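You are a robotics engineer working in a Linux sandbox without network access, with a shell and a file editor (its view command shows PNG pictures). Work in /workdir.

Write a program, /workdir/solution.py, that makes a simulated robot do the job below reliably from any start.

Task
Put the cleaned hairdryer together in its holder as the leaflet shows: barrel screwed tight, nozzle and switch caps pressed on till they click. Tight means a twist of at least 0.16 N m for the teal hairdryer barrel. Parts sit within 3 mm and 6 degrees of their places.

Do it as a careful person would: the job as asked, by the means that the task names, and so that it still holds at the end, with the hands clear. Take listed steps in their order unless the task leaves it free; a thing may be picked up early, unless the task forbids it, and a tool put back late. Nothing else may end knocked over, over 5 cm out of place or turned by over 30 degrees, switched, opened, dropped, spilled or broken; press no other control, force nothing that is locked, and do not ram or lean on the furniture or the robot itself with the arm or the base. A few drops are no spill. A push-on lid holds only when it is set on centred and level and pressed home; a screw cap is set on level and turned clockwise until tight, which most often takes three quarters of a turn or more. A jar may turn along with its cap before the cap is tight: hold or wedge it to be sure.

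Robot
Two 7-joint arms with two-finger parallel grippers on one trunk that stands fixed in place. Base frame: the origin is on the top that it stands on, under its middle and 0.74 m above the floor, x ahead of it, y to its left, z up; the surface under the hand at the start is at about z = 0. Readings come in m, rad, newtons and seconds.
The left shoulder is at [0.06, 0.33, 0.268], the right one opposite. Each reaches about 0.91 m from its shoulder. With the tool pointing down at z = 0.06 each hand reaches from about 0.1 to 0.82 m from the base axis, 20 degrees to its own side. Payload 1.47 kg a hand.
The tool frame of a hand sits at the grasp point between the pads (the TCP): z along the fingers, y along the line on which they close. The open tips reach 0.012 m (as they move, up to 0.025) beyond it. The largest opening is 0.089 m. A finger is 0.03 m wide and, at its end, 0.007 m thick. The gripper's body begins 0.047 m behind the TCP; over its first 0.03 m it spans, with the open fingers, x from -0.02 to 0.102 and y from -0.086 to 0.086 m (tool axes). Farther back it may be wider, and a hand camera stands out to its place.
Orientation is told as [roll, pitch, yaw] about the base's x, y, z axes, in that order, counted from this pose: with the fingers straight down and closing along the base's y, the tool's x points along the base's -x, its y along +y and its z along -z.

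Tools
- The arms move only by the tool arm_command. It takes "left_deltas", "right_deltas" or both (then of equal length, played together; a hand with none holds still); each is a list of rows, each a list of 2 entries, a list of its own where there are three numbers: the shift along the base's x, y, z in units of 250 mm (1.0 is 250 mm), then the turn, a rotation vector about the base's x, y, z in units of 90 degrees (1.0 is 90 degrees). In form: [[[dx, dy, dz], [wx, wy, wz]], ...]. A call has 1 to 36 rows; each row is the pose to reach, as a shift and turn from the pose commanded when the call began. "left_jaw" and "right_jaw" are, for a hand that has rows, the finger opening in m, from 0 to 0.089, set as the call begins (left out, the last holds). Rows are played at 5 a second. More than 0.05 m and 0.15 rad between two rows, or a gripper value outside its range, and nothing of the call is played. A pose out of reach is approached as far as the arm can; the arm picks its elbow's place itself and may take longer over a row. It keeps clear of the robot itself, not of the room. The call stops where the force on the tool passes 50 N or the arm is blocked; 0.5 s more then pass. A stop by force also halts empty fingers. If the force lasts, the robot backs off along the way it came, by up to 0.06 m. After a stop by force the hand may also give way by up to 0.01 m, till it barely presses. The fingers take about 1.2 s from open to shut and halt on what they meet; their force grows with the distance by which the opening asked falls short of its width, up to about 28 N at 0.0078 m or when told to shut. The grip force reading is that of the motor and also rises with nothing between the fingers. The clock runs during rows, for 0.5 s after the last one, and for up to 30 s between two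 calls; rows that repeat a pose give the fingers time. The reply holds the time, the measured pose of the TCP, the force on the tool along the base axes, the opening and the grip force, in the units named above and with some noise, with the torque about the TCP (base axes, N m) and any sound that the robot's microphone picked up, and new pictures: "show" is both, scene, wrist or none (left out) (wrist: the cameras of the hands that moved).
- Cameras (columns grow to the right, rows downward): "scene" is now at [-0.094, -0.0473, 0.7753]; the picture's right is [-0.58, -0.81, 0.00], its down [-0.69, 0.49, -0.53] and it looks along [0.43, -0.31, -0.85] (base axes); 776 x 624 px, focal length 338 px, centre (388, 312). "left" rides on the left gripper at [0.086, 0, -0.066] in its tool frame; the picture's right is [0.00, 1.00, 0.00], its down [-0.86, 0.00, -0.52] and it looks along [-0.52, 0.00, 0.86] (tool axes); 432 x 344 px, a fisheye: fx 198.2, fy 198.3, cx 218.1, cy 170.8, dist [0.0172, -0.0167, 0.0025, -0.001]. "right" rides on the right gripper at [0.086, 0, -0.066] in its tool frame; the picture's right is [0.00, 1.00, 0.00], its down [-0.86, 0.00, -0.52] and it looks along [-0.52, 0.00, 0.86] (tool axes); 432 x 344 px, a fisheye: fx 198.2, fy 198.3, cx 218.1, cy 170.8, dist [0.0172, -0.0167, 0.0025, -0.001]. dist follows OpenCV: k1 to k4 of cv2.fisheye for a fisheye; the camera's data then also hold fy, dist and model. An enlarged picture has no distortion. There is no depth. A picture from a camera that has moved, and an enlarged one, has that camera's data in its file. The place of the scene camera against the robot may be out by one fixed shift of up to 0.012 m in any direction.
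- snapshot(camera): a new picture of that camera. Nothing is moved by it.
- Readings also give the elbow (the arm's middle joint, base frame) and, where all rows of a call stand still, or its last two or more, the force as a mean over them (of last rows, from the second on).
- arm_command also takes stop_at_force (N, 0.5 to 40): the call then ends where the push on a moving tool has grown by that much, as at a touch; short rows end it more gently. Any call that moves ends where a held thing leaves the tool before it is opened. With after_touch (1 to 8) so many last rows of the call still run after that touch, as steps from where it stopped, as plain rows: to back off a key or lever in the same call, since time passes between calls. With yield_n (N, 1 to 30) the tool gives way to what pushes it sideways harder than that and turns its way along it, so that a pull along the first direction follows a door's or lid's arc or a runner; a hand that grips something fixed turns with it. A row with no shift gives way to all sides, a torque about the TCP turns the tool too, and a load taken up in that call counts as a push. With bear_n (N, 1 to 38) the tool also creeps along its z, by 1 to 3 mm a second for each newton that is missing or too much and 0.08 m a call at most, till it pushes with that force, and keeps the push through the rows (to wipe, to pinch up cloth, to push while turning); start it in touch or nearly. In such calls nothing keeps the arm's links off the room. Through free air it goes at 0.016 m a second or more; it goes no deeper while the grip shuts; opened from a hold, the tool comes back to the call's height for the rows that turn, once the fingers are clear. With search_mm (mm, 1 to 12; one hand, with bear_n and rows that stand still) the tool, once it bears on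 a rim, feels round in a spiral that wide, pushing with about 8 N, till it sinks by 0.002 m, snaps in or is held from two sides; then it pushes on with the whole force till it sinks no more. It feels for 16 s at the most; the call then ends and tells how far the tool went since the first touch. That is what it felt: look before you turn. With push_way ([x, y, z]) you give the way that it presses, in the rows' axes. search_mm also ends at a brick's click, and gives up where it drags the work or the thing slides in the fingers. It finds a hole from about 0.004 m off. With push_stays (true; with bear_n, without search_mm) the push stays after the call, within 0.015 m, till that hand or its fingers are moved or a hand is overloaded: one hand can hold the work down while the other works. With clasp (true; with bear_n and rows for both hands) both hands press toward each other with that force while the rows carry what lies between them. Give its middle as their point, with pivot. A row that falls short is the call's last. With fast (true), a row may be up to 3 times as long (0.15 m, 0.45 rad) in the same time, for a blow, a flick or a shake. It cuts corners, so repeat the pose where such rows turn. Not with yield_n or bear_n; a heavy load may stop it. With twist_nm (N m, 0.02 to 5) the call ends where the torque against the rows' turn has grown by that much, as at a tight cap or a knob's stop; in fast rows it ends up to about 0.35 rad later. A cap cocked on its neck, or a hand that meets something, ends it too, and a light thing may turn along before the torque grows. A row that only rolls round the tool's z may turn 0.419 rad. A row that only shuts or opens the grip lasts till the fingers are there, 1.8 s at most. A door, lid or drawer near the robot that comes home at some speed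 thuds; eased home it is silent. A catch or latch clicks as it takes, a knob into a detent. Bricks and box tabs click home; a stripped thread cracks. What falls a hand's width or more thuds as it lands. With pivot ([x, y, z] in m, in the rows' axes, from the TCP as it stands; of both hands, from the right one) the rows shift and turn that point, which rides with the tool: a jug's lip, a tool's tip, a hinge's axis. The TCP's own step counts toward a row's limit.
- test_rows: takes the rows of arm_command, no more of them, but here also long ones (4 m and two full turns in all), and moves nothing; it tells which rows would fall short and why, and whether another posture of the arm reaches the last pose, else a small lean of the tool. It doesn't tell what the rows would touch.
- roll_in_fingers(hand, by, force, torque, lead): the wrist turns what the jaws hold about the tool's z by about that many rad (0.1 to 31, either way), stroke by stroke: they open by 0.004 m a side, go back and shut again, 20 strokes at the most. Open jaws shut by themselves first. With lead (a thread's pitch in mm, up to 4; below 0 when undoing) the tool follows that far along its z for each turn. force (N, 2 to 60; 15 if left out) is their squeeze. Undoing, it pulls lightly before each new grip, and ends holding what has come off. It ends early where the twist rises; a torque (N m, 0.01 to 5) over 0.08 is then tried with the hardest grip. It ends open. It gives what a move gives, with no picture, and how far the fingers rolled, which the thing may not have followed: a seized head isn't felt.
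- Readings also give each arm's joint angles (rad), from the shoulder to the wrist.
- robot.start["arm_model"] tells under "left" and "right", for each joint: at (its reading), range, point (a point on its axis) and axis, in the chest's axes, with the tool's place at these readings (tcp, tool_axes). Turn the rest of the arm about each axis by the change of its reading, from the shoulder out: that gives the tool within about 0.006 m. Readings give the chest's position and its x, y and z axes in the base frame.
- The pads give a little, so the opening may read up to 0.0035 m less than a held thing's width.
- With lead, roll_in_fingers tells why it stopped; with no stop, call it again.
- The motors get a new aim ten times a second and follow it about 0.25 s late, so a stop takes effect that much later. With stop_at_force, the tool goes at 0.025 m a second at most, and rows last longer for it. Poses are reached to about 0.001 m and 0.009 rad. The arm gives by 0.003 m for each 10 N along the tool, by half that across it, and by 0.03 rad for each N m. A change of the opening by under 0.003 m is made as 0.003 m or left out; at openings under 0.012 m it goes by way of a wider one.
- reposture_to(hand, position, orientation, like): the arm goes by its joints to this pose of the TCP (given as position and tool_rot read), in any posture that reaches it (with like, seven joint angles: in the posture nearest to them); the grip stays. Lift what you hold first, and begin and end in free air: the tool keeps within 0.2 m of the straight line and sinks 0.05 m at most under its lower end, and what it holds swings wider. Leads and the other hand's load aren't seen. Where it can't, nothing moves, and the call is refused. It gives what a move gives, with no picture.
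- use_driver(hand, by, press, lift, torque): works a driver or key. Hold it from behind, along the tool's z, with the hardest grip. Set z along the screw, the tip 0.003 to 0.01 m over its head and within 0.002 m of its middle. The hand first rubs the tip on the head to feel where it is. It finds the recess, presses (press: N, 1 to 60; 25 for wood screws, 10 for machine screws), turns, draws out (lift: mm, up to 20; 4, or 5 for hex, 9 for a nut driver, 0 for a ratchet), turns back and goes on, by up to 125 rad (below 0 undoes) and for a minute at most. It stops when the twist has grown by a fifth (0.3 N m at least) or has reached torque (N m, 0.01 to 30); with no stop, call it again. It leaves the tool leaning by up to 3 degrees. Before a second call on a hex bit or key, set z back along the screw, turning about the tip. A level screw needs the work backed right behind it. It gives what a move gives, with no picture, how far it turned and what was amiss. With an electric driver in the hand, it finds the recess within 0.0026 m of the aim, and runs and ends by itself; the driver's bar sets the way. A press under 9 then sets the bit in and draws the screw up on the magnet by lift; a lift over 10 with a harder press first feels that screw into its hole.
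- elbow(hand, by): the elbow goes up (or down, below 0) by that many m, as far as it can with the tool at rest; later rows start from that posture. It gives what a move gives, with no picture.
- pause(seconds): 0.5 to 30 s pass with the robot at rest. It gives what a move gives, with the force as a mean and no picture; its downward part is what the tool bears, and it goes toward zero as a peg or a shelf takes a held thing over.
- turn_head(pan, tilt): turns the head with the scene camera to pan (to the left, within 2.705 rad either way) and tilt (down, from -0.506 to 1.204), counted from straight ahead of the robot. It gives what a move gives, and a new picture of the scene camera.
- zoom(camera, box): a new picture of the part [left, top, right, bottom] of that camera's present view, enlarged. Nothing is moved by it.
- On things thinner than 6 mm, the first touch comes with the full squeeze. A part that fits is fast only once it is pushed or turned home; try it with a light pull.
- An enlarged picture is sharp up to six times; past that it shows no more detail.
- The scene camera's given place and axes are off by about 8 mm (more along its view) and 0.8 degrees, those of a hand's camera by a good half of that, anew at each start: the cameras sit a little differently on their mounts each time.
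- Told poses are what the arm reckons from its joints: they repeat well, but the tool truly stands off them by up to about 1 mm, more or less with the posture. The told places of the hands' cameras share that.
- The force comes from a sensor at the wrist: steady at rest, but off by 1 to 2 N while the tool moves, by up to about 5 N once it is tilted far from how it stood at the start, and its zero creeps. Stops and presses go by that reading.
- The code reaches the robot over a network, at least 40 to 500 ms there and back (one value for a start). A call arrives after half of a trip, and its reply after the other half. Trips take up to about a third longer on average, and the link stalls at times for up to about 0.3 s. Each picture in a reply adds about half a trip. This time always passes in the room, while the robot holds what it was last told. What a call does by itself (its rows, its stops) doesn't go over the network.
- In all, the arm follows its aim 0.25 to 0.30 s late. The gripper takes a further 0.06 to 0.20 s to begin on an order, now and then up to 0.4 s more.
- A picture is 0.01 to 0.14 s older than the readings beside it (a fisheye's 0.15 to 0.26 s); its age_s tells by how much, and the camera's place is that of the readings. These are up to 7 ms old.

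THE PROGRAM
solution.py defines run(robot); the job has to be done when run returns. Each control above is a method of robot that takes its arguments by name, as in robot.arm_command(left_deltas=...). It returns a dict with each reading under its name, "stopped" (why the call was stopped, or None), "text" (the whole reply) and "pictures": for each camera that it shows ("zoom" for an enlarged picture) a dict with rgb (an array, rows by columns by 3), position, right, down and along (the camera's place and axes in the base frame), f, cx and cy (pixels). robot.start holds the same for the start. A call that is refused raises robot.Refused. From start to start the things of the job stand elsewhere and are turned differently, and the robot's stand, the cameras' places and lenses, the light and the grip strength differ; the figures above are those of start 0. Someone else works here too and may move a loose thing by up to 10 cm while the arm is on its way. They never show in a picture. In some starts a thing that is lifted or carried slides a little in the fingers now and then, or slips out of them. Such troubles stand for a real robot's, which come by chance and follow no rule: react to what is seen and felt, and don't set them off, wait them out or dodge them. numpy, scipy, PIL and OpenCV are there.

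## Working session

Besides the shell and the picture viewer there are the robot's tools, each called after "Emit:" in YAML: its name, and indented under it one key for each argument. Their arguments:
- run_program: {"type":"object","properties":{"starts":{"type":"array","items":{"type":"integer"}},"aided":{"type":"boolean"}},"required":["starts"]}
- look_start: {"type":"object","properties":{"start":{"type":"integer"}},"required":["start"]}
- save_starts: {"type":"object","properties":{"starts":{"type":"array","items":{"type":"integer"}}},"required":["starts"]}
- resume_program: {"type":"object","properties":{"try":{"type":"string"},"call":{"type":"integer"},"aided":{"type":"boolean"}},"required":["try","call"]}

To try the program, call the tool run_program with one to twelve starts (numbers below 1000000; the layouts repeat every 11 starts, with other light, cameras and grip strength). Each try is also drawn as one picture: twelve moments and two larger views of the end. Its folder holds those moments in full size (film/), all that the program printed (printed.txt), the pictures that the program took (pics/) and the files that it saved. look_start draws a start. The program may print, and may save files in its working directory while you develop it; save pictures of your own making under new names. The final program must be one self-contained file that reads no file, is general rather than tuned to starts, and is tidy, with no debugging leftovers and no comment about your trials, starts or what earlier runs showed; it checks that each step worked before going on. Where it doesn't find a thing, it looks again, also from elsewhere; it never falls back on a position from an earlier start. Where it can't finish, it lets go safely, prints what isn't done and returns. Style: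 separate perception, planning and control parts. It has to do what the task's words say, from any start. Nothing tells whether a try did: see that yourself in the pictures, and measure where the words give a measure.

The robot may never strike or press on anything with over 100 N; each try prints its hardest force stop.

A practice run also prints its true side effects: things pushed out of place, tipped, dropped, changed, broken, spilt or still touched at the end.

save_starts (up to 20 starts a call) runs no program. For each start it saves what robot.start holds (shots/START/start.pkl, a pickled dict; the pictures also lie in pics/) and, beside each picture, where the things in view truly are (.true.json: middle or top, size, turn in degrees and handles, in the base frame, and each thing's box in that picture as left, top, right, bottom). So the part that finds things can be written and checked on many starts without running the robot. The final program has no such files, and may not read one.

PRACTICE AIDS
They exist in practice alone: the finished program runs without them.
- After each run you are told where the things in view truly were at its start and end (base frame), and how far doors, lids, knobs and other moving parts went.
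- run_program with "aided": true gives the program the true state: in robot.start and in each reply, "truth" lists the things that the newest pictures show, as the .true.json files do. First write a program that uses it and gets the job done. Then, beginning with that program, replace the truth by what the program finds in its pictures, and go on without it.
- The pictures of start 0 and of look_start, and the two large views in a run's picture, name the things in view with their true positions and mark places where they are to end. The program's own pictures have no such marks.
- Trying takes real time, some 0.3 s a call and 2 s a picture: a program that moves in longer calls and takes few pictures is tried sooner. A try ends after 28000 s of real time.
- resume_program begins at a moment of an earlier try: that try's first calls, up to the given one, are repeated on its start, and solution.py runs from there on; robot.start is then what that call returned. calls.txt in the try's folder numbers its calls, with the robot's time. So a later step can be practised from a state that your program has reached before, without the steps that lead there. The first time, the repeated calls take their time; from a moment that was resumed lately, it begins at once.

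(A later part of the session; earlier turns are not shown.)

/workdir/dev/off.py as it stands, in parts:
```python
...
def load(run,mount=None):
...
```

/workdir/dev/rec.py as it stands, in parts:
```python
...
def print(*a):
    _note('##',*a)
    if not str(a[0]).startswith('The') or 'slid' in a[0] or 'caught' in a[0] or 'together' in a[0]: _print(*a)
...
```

```bash
cd /workdir && cat src/d_scene.py dev/rec.py dev/off.py dev/lg.sh dev/build.sh dev/recs.py dev/replay.py; ls runs
```

```text
TABLE = (260, -330), 520  # the middle and half the side of the square in which things are looked for
RESTS = {BARREL: (0, 95.6 * DEG)}  # the tilts at which a part may lie on the table; the others stand


class Scene:
    """What is known of the things around the robot."""

    def __init__(self):
        self.fixed, self.loose, self.boards = {}, {}, np.zeros((0, 3))  # the first two give a shape's body
        self.overview = []

    def bodies(self, but=None):
        return [body for body in (*self.fixed.values(), *self.loose.values()) if body.shape is not but]

    def confirms(self, body, views, least=0.6):
        """Lays a body on the table over the views; tells how well they show it there, or 0 if they don't."""
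        others = self.bodies(but=body.shape)
        share = align([on_table(body)], views, others, reach=max(4.0, body.shape.radius / 8))[0]
        sure = certainty(body, views, others)
        return share + sure if share > least and sure > 0.3 else 0.0

    def find_holder(self):
        """Finds the holder in the overview, and by it roughly the camera's mount."""
        views = self.overview
        for body in sightings(HOLDER, [0], views, *TABLE, most=1):
            align([on_table(body)], views, reach=14)
            share = align([on_table(body)], views, reach=8, calibrate=1)[0]
            reverse = Body(HOLDER, body.pose @ shift(100, 0, 0) @ turn(0, 0, np.pi))
            body = max(body, reverse, key=lambda way_round: certainty(way_round, views))
            if share > 0.5 and certainty(body, views) > 0.4:
                self.fixed[HOLDER] = body
        return HOLDER in self.fixed

    def find_parts(self):
        """Looks in the overview for the parts whose places aren't known."""
        for part in PARTS:
            if part not in self.loose and part not in self.fixed:
                self.find(part, self.overview, *TABLE)

    def find(self, shape, views, centre, spread):
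        """Looks for a loose part within `spread` of `centre`."""
        found = sightings(shape, RESTS.get(shape, (0,)), views, centre, spread, self.bodies(but=shape))
        merits = [self.confirms(body, views) for body in found]
        if any(merits):
            self.loose[shape] = found[np.argmax(merits)]
        return any(merits)

    def calibrate(self, views, reach):
        """Fits the camera's mount together with the places of the things that stand on the table."""
        align([on_table(body, 3) for body in (self.fixed[HOLDER], *self.loose.values())], views, reach=reach, calibrate=1)

    def find_boards(self, views):
        points = stereo_points(views)
        points = points[(points[:, 2] > 25) & ~np.any([body.contains(points, 20) for body in self.bodies()], axis=0)]
        self.boards = boards_among(points)

    def gone(self, view):
        """The loose parts whose places the view shows without them."""
        return [body for body in self.loose.values() if view.frames(view.project(body.middle), 20)
                and certainty(body, [view], self.bodies(but=body.shape)) < 0.2]

    def bare(self, place, radius):
        """Whether the table is bare around this place."""
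        spots, tints = place + np.vstack([circle(radius, 0), circle(radius / 2, 0, 6)]), []
        for view in self.overview:
            pixels = view.project(spots)
            column, row = pixels[view.frames(pixels)].astype(int).T
            tints += list(view.colour_maps["beige"][row, column][view.clear[row, column]])
        return len(tints) > 10 and np.mean(tints) > 0.8


def pose_in_hand(load, view, others, search=True):
    """Where the view shows a part in the tool's frame, and how well it fits there. It may have slid from `load`."""
    tool, shape = view.hand.pose, load.shape
    pads = tool @ shift(0, 0, 12)
    guesses = []
    if search:
        small = view.coarser(0.7 / view.grain(place_of(pads)))
        slides = np.array([(x, 0, z) for x in np.arange(-12, 13, 1.5) for z in np.arange(-6, 22, 1.5)]) @ tool[:3, :3].T
        for pitch in np.arange(-4, 5) * min(0.1, 3 / shape.radius):
            body = Body(shape, pads @ turn(0, pitch, 0) @ inverse(pads) @ tool @ load.pose)
            scores = np.nan_to_num(likeness(body, small, slides, [body, view.hand], least=0.2))
            guesses.append((scores.max(), Body(shape, moved(body.pose, slides[scores.argmax()]))))
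    bodies = [Body(shape, tool @ load.pose)] + [body for _, body in sorted(guesses, key=lambda guess: -guess[0])[:3]]
    shares = [align([Fit(body, (4, 0.3, 4, 0.003, 0.08, 0), pads)], [view], others, reach=2.5)[0] for body in bodies]
    best = np.argmax(np.array(shares) + np.eye(len(shares))[0] * 0.05)
    return inverse(tool) @ bodies[best].pose, shares[best]




# ---- dev recorder
import pickle as _pickle, time as _time, traceback as _tb
np.set_printoptions(precision=2,suppress=True,linewidth=200)
_Q=[0]; _LOG=[]; _N=[0]; _print=print
def _note(*a): _LOG.append('%d '%_N[0]+' '.join(str(x) for x in a))
def print(*a):
    _note('##',*a)
    if not str(a[0]).startswith('The') or 'slid' in a[0] or 'caught' in a[0] or 'together' in a[0]: _print(*a)
class _Rec:
    def __init__(s,robot): s._r=robot; s.start=robot.start; s.Refused=robot.Refused; s.log=[('start',{},robot.start)]
    def __getattr__(s,n):
        f=getattr(s._r,n)
        def call(**k):
            try: r=f(**k)
            except s.Refused as e:
                s.log.append((n,k,str(e))); _N[0]+=1; _note('REFUSED',e); raise
            s.log.append((n,k,r)); _N[0]+=1
            if 'right_joint angles' in r: _Q[0]=r['right_joint angles']
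            if n=='test_rows' and 'every row' not in r['text']: _note('test:',r['text'][:300].replace('\n',' | '))
            if n=='arm_command':
                x=[l for l in r['text'].split('\n') if not l.startswith(('left','right','chest','head ','time'))]
                o={a:b for a,b in k.items() if 'deltas' not in a}
                if x or o: _note('  cmd',o,np.array(r['right_position'])*1000,'F',r['right_contact_force'],'T',r['right_ft_torque'],'w',r['right_grip_width'],'q7',r['right_joint angles'][6],x)
            return r
        return call
def _wrap(owner,name,say):
    f=owner[name] if isinstance(owner,dict) else getattr(owner,name)
    def g(*a,**k):
        r=f(*a,**k); say(r,*a,**k); return r
    if isinstance(owner,dict): owner[name]=g
    else: setattr(owner,name,g)
def _p(T): return '%s h%.0f l%.0f tw%.0f'%(place_of(T).round(),heading_of(T)/DEG,lean_of(T)/DEG,ring_place(T)[1]/DEG)
_wrap(Scene,'confirms',lambda r,s,b,v,*a,**k: (len(v)==1 or r) and _note('confirms',b.shape.name,b.middle,'tilt %.0f'%(tilt_of(b.pose)/DEG),'merit %.2f c %.2f'%(r,certainty(b,v,s.bodies(but=b.shape)))))
_wrap(Scene,'find',lambda r,s,p,*a: r or _note('NOT FOUND',p.name))
_wrap(Scene,'gone',lambda r,s,v,*a: _note('overview',[(b.shape.name,round(certainty(b,[v],s.bodies(but=b.shape)),2)) for b in s.loose.values() if v.frames(v.project(b.middle),20)]))
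_wrap(Scene,'calibrate',lambda r,s,v,**k: _note('mount',place_of(v[0].mount.error),turn_between(np.eye(4),v[0].mount.error)*1000))
_wrap(Job,'inspect',lambda r,s,st,*a: st.part is HOUSING and _note('mount',place_of(s.arm.mount.error),turn_between(np.eye(4),s.arm.mount.error)*1000))
_wrap(Planner,'next_move',lambda m,s,*a: _note('PLAN',s.step.part.name,m and (_p(m.fetch[-1]),'->',_p(m.bring[-1]),m.seats),np.array(_Q[0])))
_wrap(globals(),'pose_in_hand',lambda r,load,*a,**k: _note('in hand',load.shape.name,'share %.2f'%r[1],'at',apply(r[0],load.shape.middle),'change',apply(r[0],load.shape.middle)-load.middle,turn_between(load.pose,r[0])/DEG))
_run=run
def run(robot):
    R=_Rec(robot); t=_time.process_time()
    try: _run(R)
    except Exception:
        _note(_tb.format_exc()); _print(_tb.format_exc()[-600:])
    finally:
        if type(robot).__name__!='Replay': _pickle.dump([(n,a,{**r,'pictures':{k:{**p,'rgb':None} for k,p in (r.get('pictures') or {}).items()}} if isinstance(r,dict) else r) for n,a,r in R.log],open('rec.pkl','wb'))
        open('dev.txt','w').write('\n'.join(_LOG)+'\n'); _print('cpu %.0f s, calls %d'%(_time.process_time()-t,len(R.log)-1))
# offline helpers: loads the src parts and recorded runs
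import glob,pickle,sys,time,os
_src=''.join(open(f).read() for f in sorted(glob.glob('/workdir/src/[a-z]_*.py')))
open('/tmp/sol_lib.py','w').write(_src); sys.path.insert(0,'/tmp')
from sol_lib import *
from view import sheet
from recs import read
np.set_printoptions(precision=2,suppress=True,linewidth=170)
def tool_of(r,h='right'):
    T=np.eye(4); T[:3,:3]=Rotation.from_euler('xyz',r[h+'_tool_rot']).as_matrix(); return shift(*np.array(r[h+'_position'])*1000)@T@turn(0,np.pi,0)
def load(run,mount=None):
    L=read(run); mount=mount or Mount(); V={}; truth={}
    for i,(n,a,r) in enumerate(L):
        if not isinstance(r,dict): continue
        if 'right_position' in r: hand=Body(gripper(round(r['right_grip_width']*1000)),tool_of(r))
        for t in r.get('truth') or []: truth.setdefault(t['name'],t)
        for k,p in (r.get('pictures') or {}).items():
            if i and k!='scene' and a.get('camera')!='scene': V[i]=View(p,mount,hand); V[i].truth=r.get('truth'); V[i].name=str(i)
    return L,V,truth
def load_old(run,mount,w=89):
    V={}
    for l in pickle.load(open(f'/workdir/runs/{run}/log.pkl','rb')):
        if l.get('pose') is None: continue
        T=shift(*l['pose'][0]*1000); T[:3,:3]=l['pose'][1]; v=View(l['pic'],mount,Body(gripper(w),T)); v.name=l['name']; v.truth=l.get('truth'); V[l['name']]=v
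    return V
def true_body(shape,truth):
    truth=list(truth.values()) if isinstance(truth,dict) else truth
    key=shape.name.replace(' cap',' switch cap'); t=[t for t in truth if key in t['name']]
    if not t: return None
    t=t[0]; c=np.array(t['centre'])*1000; T=shift(*c)@turn(0,0,t['yaw']*DEG)
    T=T@shift(-62 if shape is HOUSING else 0,0,-t['size'][2]*500)
    if abs(T[2,3])<1.2: T[2,3]=0
    b=Body(shape,T); b.tilt=t['tilt']; b.centre=c; return b
def overlay(view,bodies,scale=1,crop=None,others=()):
    im=cv2.resize(view.rgb,None,fx=scale,fy=scale,interpolation=cv2.INTER_CUBIC); us=[]
    for b in bodies:
        p,w=outline(b,view.eye,[b,view.hand,*others]); u=(view.project(p)+0.5)*scale-0.5; us.append(u)
        for a in u:
            if np.abs(a).max()<1e4: cv2.circle(im,(int(a[0]*16),int(a[1]*16)),14,(0,255,0),-1,cv2.LINE_AA,4)
    if crop:
        c=np.vstack(us); c=((c.min(0)+c.max(0))/2).astype(int); im=cv2.getRectSubPix(im,(crop,crop),(float(c[0]),float(c[1])))
    return im
import json
def load_pics(run,mount,w=lambda i:89):
    d=glob.glob(f'/workdir/runs/{run}*')[0]; V={}; s=pickle.load(open('/workdir/shots/1/start.pkl','rb')); cam=inverse(tool_of(s))@View(s['pictures']['right'],mount,None).told
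    for f in sorted(glob.glob(d+'/pics/*.png')):
        i=int(os.path.basename(f)[:3])
        if i and 'scene' not in f:
            p=json.load(open(f[:-4]+'.json')); p['rgb']=cv2.imread(f)[...,::-1].copy(); v=View(p,mount,None); v.hand=Body(gripper(w(i)),v.told@inverse(cam)); v.name=str(i); V[i]=v
    return V
def mt(M): return np.r_[place_of(M.error),turn_between(np.eye(4),M.error)*1000]
#!/bin/bash
# lg.sh RUN [from call] [to call] [grep -v pattern]: short dev log; failed test_rows are only counted
awk -v a=${2:-0} -v b=${3:-99999} '($1+0>=a && $1+0<=b) || $1 !~ /^[0-9]+$/' /workdir/runs/$1*/dev.txt | awk '/^[0-9]+ test:/{n++;next} n{print "   ("n" failed tests)";n=0} {print}' | grep -v "right_jaw': 0.0[1-9]\|stop_at_force': 5\|overview\|^4[0-9] confirms" | sed -E "s/\[\"?.?stopped in row/[row/; s/the commanded pose.*//; s/\(right hand\)//; s/  +/ /g; s/the force on the tool changed by as much as was asked/TOUCH/; s/'//g; s/, push_way: \[0, 0, -1\]//; s/\[ /[/g; s/ \]/]/g; s/,//g" | cut -c1-${W:-190} | grep -v "${4:-XXXX}" | head -${N:-70}
#!/bin/bash
cd /workdir
if [ "$1" = clean ]; then cat src/[a-z]_*.py > solution.py; else cat src/[a-z]_*.py dev/rec.py > solution.py; fi
python3 -m py_compile solution.py && wc -l solution.py
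import pickle,glob,cv2,os
def read(run):
    d=glob.glob(f'/workdir/runs/{run}*')[0]; L=pickle.load(open(d+'/rec.pkl','rb'))
    F=sorted(glob.glob(d+'/pics/*.png'),key=lambda f:int(os.path.basename(f).split('_')[0])); first=[f for f in F if os.path.basename(f).startswith('000')]; F=iter(F[len(first):])
    for i,(n,a,r) in enumerate(L):
        if isinstance(r,dict):
            for k,p in (r.get('pictures') or {}).items():
                if p['rgb'] is None:
                    f=next(F) if i else d+'/pics/000_%s.png'%k
                    p['rgb']=cv2.imread(f)[...,::-1].copy()
                elif p['rgb'].ndim==1: p['rgb']=cv2.imdecode(p['rgb'],1)[...,::-1].copy()
    return L
# replay(run, upto): runs the current src on the recorded replies; returns the Job at that call
from off import *
import sol_lib
class Stop(BaseException): pass
class Replay:
    class Refused(Exception): pass
    replay=True
    def __init__(s,L,upto): s.L=L; s.i=0; s.start=L[0][2]; s.upto=upto
    def __getattr__(s,n):
        def call(**k):
            if s.i>=s.upto or s.i+1>=len(s.L) or s.L[s.i+1][0]!=n: print('replay ends at',s.i,n); raise Stop
            s.i+=1; return s.L[s.i][2]
        return call
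def replay(run,upto=10**6):
    L=read(run); job=Job(Replay(L,upto))
    try: job.run()
    except Stop: pass
    return job
002_start1
003_start1
004_start1
005_start1
006_start0
007_start1
008_start1
009_start1
010_start1
011_start1
012_start1
013_start1
014_start1
015_start1
016_start20
017_start26
017_start27
017_start34
018_start12
019_start22
019_start23
019_start38
020_start23
021_start23
022_start23
023_start11
023_start12
023_start13
023_start14
```

```bash
cd /workdir && N=60 W=230 dev/lg.sh 023_start12 50 400 'confirms' | grep -i "in hand\|left the\|Setback\|PLAN\|slid" ; grep -n "barrel\|nozzle" runs/023_start11/printed.txt | head; ls runs/023_start11
```

```text
52 PLAN housing ([183. -124. 30.] h84 l-0 tw25 -> [336. -145. 42.] h-90 l-0 tw-124 True) [0.15 -0.57 0.46 2.39 0.26 1.29 -0.24]
62 in hand housing share 0.77 at [5.97 0.27 4.26] change [-0.09 0.22 0.09] [0.05 -0.27 -0.]
67 in hand housing share 0.88 at [7.18 -0.11 8.14] change [1.21 -0.37 3.88] [0.02 0.35 -0.]
67 ## The housing has slid by 4.7 mm in the fingers.
85 ## Setback: the arm did not get where it was sent.
87 ## Setback: the arm did not get where it was sent.
89 ## Setback: the arm did not get where it was sent.
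91 ## Setback: the arm did not get where it was sent.
93 ## Setback: the arm did not get where it was sent.
95 ## Setback: the arm did not get where it was sent.
97 ## Setback: the arm did not get where it was sent.
99 ## Setback: the arm did not get where it was sent.
 raise Setback("the arm did not get where it was sent")
<run_path>.Setback: the arm did not get where it was sent
calls.txt
dev.txt
film
film.png
pics
printed.txt
rec.pkl
solution.py
```

```bash
cd /workdir && for r in 022_start23 023_start11 023_start13; do echo $r; grep "in hand" runs/$r/dev.txt | grep -v "change \[ *-\?0\. *-\?0\. *-\?0\.\]" | sed -E 's/  +/ /g; s/\[ /[/g' | awk '{ if (c[$4 $5]++ >= 0) print }' | cut -c1-130 | sed -n '2~2p'; done; grep "sits" runs/023_start11/dev.txt | sed -E 's/  +/ /g' | cut -c1-150
```

```text
022_start23
67 in hand housing share 0.86 at [6.13 -0.2 3.53] change [-0.29 -0.27 0.07] [-0. -0.25 0. ]
100 in hand filter share 0.80 at [0.45 0.56 24.55] change [0.37 -0.02 -0.59] [0. -0.33 -0. ]
129 in hand motor share 0.87 at [8.24 0.42 40.12] change [0.34 -0.09 -0.41] [0.01 0.16 -0. ]
198 in hand coil share 0.77 at [0.88 0.32 25.28] change [0.24 0.07 -0.03] [-0.02 -0.13 0. ]
227 in hand sleeve share 0.80 at [-0.07 0.55 35.14] change [0.23 0.22 -0.14] [0.03 0.05 0. ]
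258 in hand barrel share 0.69 at [5.37 -0.09 12.86] change [0.54 -0.17 -0.29] [0.01 0.54 -0. ]
456 in hand barrel share 0.85 at [1.05 -0.1 32.77] change [-0.07 -0.14 -0.2 ] [-0.01 0.03 -0. ]
482 in hand barrel share 0.90 at [0.51 0.29 31.63] change [-0.2 0.16 -0.2 ] [0.04 0.06 0. ]
542 in hand grille share 0.83 at [0.22 0.43 23.22] change [0.34 -0.18 -0.19] [-0.01 0.06 0. ]
571 in hand nozzle share 0.78 at [-0.71 -0.14 0.14] change [-0.09 -0.23 0.16] [-0.03 -0.02 -0. ]
606 in hand red cap share 0.90 at [4.94 0.14 24.32] change [-0.64 0.08 0.38] [-0.01 -0.46 -0. ]
639 in hand blue cap share 0.84 at [4.99 0.11 24.53] change [-0.04 0.11 -0.05] [-0.01 -1.04 0. ]
023_start11
67 in hand housing share 0.89 at [-34.45 43.31 38.4 ] change [-1.66 0.05 0.36] [0. -0.66 0. ]
102 in hand filter share 0.87 at [0.57 0.2 25.09] change [0.09 -0.36 0.28] [0.01 0.83 -0. ]
132 in hand motor share 0.91 at [0.49 0.32 41.13] change [0.02 -0.42 0.02] [0.03 -0.08 0. ]
162 in hand coil share 0.75 at [1.39 0.44 24.91] change [0.33 0.29 -0.32] [-0.06 -0.22 0. ]
191 in hand sleeve share 0.85 at [-0.1 0.03 34.63] change [-0.18 -0.13 -0.07] [-0.03 -0.03 -0. ]
222 in hand barrel share 0.86 at [-13.32 0.12 5.34] change [-0.19 0.23 0.42] [0.02 0.16 0. ]
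248 in hand barrel share 0.90 at [-4.88 -0.02 12.74] change [-0.14 0.43 0.22] [0.03 0.3 -0. ]
273 in hand barrel share 0.90 at [1.69 0.12 31.77] change [-0.02 -0.39 -0.45] [-0.04 -0.1 -0. ]
333 in hand grille share 0.92 at [-0.06 0.58 22.73] change [-0.06 -0.09 0.05] [-0.01 -0.05 0. ]
363 in hand nozzle share 0.78 at [0.17 0.08 -0.61] change [-0.18 -0.03 -0.24] [-0.07 -0.05 0. ]
420 in hand red cap share 0.91 at [5.77 0.34 23.56] change [0.79 0.28 -0.4 ] [-0.02 0.67 0. ]
453 in hand blue cap share 0.87 at [6.37 0.2 23.42] change [0.65 0.18 -0.59] [-0.01 0.87 0. ]
023_start13
68 in hand housing share 0.88 at [-27.71 -53.19 30.72] change [-0.08 0.14 -0.58] [0.05 -0.2 -0. ]
101 in hand filter share 0.89 at [-0.68 0.29 25.52] change [-0.06 -0.05 0.41] [-0.01 0.42 0. ]
156 in hand motor share 0.91 at [-0.38 0.55 41.24] change [0.03 0.06 -0.01] [-0.02 0.13 -0. ]
186 in hand coil share 0.81 at [1.19 0.19 26.3 ] change [0.1 -0.02 -0.24] [-0.02 0.04 -0. ]
215 in hand sleeve share 0.92 at [-0.73 0.43 35.43] change [-0.21 0.37 -0.05] [-0.03 0.06 0. ]
245 in hand barrel share 0.92 at [0.22 0.17 32.6 ] change [-0.44 0.07 -0.1 ] [-0.05 -0. -0. ]
304 in hand grille share 0.82 at [-0.13 0.24 23.54] change [0.34 0.35 0.08] [-0.01 0.08 -0. ]
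334 in hand nozzle share 0.94 at [-3.43 0.13 1.06] change [-0.22 -0.05 0.32] [-0.01 0.04 -0. ]
373 in hand nozzle share 0.84 at [-0.93 0.49 0.12] change [-0.19 0.61 0. ] [0.09 -0.11 -0. ]
408 in hand red cap share 0.97 at [5.79 -0.2 24.28] change [0.11 -0.18 -0.23] [0.01 -0.12 0. ]
443 in hand blue cap share 0.95 at [5.13 0.25 24.13] change [-0.15 0.14 -0.28] [-0.01 -0.16 0. ]
84 ## The housing sits 0.6 mm and 0.2 degrees off its place. 0.8647848690648665 [-1.02 -0.26 0.13] [-1.07 -0.45 0. ]
114 ## The filter sits 0.9 mm and 0.4 degrees off its place. 0.8366312151722735 [ 0.36 -0.01 0.81] [ 0.22 -0.33 0. ]
144 ## The motor sits 1.2 mm and 0.3 degrees off its place. 0.7146039355546236 [ 0.49 -1.1 0.66] [ 0.12 -0.87 0. ]
173 ## The coil sits 0.6 mm and 0.2 degrees off its place. 0.7303820795933136 [ 0.54 -0.11 -0.09] [ 0.56 -0.26 0. ]
203 ## The sleeve sits 0.9 mm and 0.3 degrees off its place. 0.8859441706791837 [ 0.8 -0.67 0.41] [ 0.42 -0.48 0. ]
315 ## The barrel sits 1.9 mm and 0.6 degrees off its place. 0.8629884316879618 [2.11 0.91 0.6 ] [ 1.57 -0.2 0. ]
345 ## The grille sits 1.0 mm and 0.5 degrees off its place. 0.9638431318489039 [ 1.02 -0.1 0.17] [ 0.82 -0.1 0. ]
382 ## The nozzle sits 1.4 mm and 0.2 degrees off its place. 0.8294017964906488 [-0.62 -1.26 0.33] [-0.68 -1.18 0. ]
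435 ## The red cap sits 1.1 mm and 0.3 degrees off its place. 0.7205150425434113 [-0.09 -0.65 -0.94] [ 0. -0.87 0. ]
464 ## The blue cap sits 1.9 mm and 0.1 degrees off its place. 0.7446208087106546 [-0.14 -0.94 -1.6 ] [ 0.3 -0.74 0. ]
```

```bash
cd /workdir && grep -i "left the\|in hand\|slid" runs/018_start12/dev.txt | sed -E 's/  +/ /g' | cut -c1-330 | head -20; cd dev; python3 - <<'E'
from recs import *
import pickle
L=pickle.load(open('/workdir/runs/023_start11/rec.pkl','rb'))
print(L[0][2].keys())
for i in (63,64): print(L[i][0], L[i][2]['text'] if isinstance(L[i][2],dict) else L[i][2])
print(L[0][2]['truth'][:2])
E
```

```text
56 in hand housing share 0.86 at [ 61.01 -16.43 3.64] change [ 0.41 -0.66 -0.97] [-0.05 0.42 -0. ]
57 cmd {} [ 181.2 -162.6 98.6] F [-0.2, 0.1, 0.7] T [0.04, -0.05, 0.02] w 0.0068 q7 -0.546 ['stopped in row 5 (right hand): the held thing left the tool; the commanded pose is now the measured one']
57 ## Setback: the arm did not get where it was sent (stopped in row 5 (right hand): the held thing left the tool; the commanded pose is now the measured one).
81 in hand housing share 0.69 at [ 5.44 -0.28 3.13] change [-0.5 -0.24 -1.61] [-0.02 3.56 0. ]
83 cmd {} [ 182. -119.9 206.1] F [0.1, 0.4, 0.2] T [-0.04, 0.02, 0.01] w 0.0 q7 -0.789 ['stopped in row 4 (right hand): the held thing left the tool; the commanded pose is now the measured one']
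83 ## Setback: the arm did not get where it was sent (stopped in row 4 (right hand): the held thing left the tool; the commanded pose is now the measured one).
108 in hand housing share 0.61 at [-6.66 -0.42 2.19] change [-0.5 -0.43 -1.17] [-0.04 -0.11 -0. ]
113 in hand housing share 0.75 at [-6.87 -0.7 1.84] change [-0.21 -0.27 -0.35] [-0.02 0.82 -0. ]
113 ## The housing has slid by 1.8 mm in the fingers.
143 in hand filter share 0.84 at [ 0.52 -0.04 24.62] change [ 0.2 -0.04 -0.24] [ 0. 0.28 -0. ]
148 in hand filter share 0.45 at [ 0.58 -0.12 26.52] change [ 0.06 -0.07 1.9 ] [ 0.01 5.26 -0. ]
154 in hand filter share 0.41 at [ 0.36 -0.1 26.63] change [-0.16 -0.05 2.02] [ 0.02 5.62 -0. ]
160 in hand filter share 0.40 at [ 0.52 -0.06 25.88] change [ 0. -0.02 1.26] [ 0.01 5.05 -0. ]
166 in hand filter share 0.40 at [ 0.98 0.06 25.57] change [0.46 0.1 0.95] [ 0. 6.5 -0. ]
172 in hand filter share 0.39 at [ 0.21 -0.15 26.35] change [-0.31 -0.1 1.73] [ 0.01 4.79 -0. ]
178 in hand filter share 0.44 at [ 0.47 -0.03 27.15] change [-0.05 0.01 2.53] [-0.01 2.09 0. ]
184 in hand filter share 0.42 at [ 0.74 -0.03 26.01] change [0.22 0.01 1.4 ] [ 0.01 5.66 -0. ]
188 cmd {} [ 124.5 -571.5 269.7] F [0.1, -0.1, -0.3] T [0.03, -0.02, 0.01] w 0.0 q7 0.761 ['heard: thud', 'stopped in row 5 (right hand): the held thing left the tool; the commanded pose is now the measured one']
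188 ## Setback: the arm did not get where it was sent (stopped in row 5 (right hand): the held thing left the tool; the commanded pose is now the measured one).
dict_keys(['stopped', 'text', 'time', 'left_position', 'left_tool_rot', 'left_contact_force', 'left_ft_torque', 'left_grip_width', 'left_grasp_force', 'left_joint angles', 'left_elbow', 'right_position', 'right_tool_rot', 'right_contact_force', 'right_ft_torque', 'right_grip_width', 'right_grasp_force', 'right_joint angles', 'right_elbow', 'chest position', 'chest axes', 'head pan, tilt', 'truth', 'pictures', 'arm_model'])
arm_command time: 127.0
left_position: [0.1555, 0.5929, 0.3197]
left_tool_rot: [-0.002, 0.0, 2.005]
left_contact_force: [-0.5, -0.3, -0.1]
left_mean force: [-0.53, -0.2, -0.22]
left_ft_torque: [0.05, -0.09, -0.01]
left_grip_width: 0.0888
left_grasp_force: 0.1
left_joint angles: [-0.428, -0.838, -0.517, 2.349, -0.374, 1.559, -1.922]
left_elbow: [-0.1211, 0.2759, 0.4978]
right_position: [0.2103, -0.2456, 0.1104]
right_tool_rot: [0.007, -0.435, -2.494]
right_contact_force: [-0.1, 0.2, -2.3]
right_mean force: [0.14, 0.04, -2.1]
right_ft_torque: [0.02, 0.0, 0.02]
right_grip_width: 0.0657
right_grasp_force: 26.9
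right_joint angles: [0.003, -0.578, 0.588, 2.833, 0.229, 1.253, -0.325]
right_elbow: [-0.064, -0.301, 0.537]
right joints allow a turn about the tool's z of: [3.142, -4.189]
chest position: [0.0, 0.0001, 0.2678]
chest axes: [[1.0, 0.0, 0.0], [0.0, 1.0, 0.0], [0.0, 0.0, 1.0]]
head pan, tilt: [-0.974, 0.925]
arm_command time: 129.8
left_position: [0.1555, 0.5929, 0.3197]
left_tool_rot: [-0.002, 0.0, 2.005]
left_contact_force: [-0.5, -0.1, -0.4]
left_mean force: [-0.47, -0.17, -0.25]
left_ft_torque: [0.02, -0.09, 0.0]
left_grip_width: 0.0888
left_grasp_force: 0.1
left_joint angles: [-0.428, -0.838, -0.517, 2.349, -0.374, 1.559, -1.922]
left_elbow: [-0.1211, 0.2759, 0.4978]
right_position: [0.3399, -0.1551, 0.2707]
right_tool_rot: [-0.002, 0.0, -2.489]
right_contact_force: [-0.1, 0.1, -1.9]
right_mean force: [0.34, 0.49, -2.05]
right_ft_torque: [0.07, -0.02, 0.01]
right_grip_width: 0.0657
right_grasp_force: 27.6
right_joint angles: [-0.061, -0.586, 0.501, 2.381, 0.279, 1.3, -0.361]
right_elbow: [-0.062, -0.2968, 0.538]
right joints allow a turn about the tool's z of: [3.84, -2.967]
chest position: [0.0, 0.0001, 0.2678]
chest axes: [[1.0, 0.0, 0.0], [0.0, 1.0, 0.0], [0.0, 0.0, 1.0]]
head pan, tilt: [-0.974, 0.925]
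[{'name': 'teal hairdryer housing', 'centre': [0.176, -0.325, 0.027], 'size': [0.188, 0.064, 0.054], 'yaw': -98.0, 'tilt': 0, 'foot_top_z': [0.0, 0.054]}, {'name': 'white lint filter', 'centre': [0.18, -0.168, 0.011], 'size': [0.051, 0.051, 0.021], 'yaw': 49.0, 'tilt': 0, 'foot_top_z': [0.0, 0.021]}]
```

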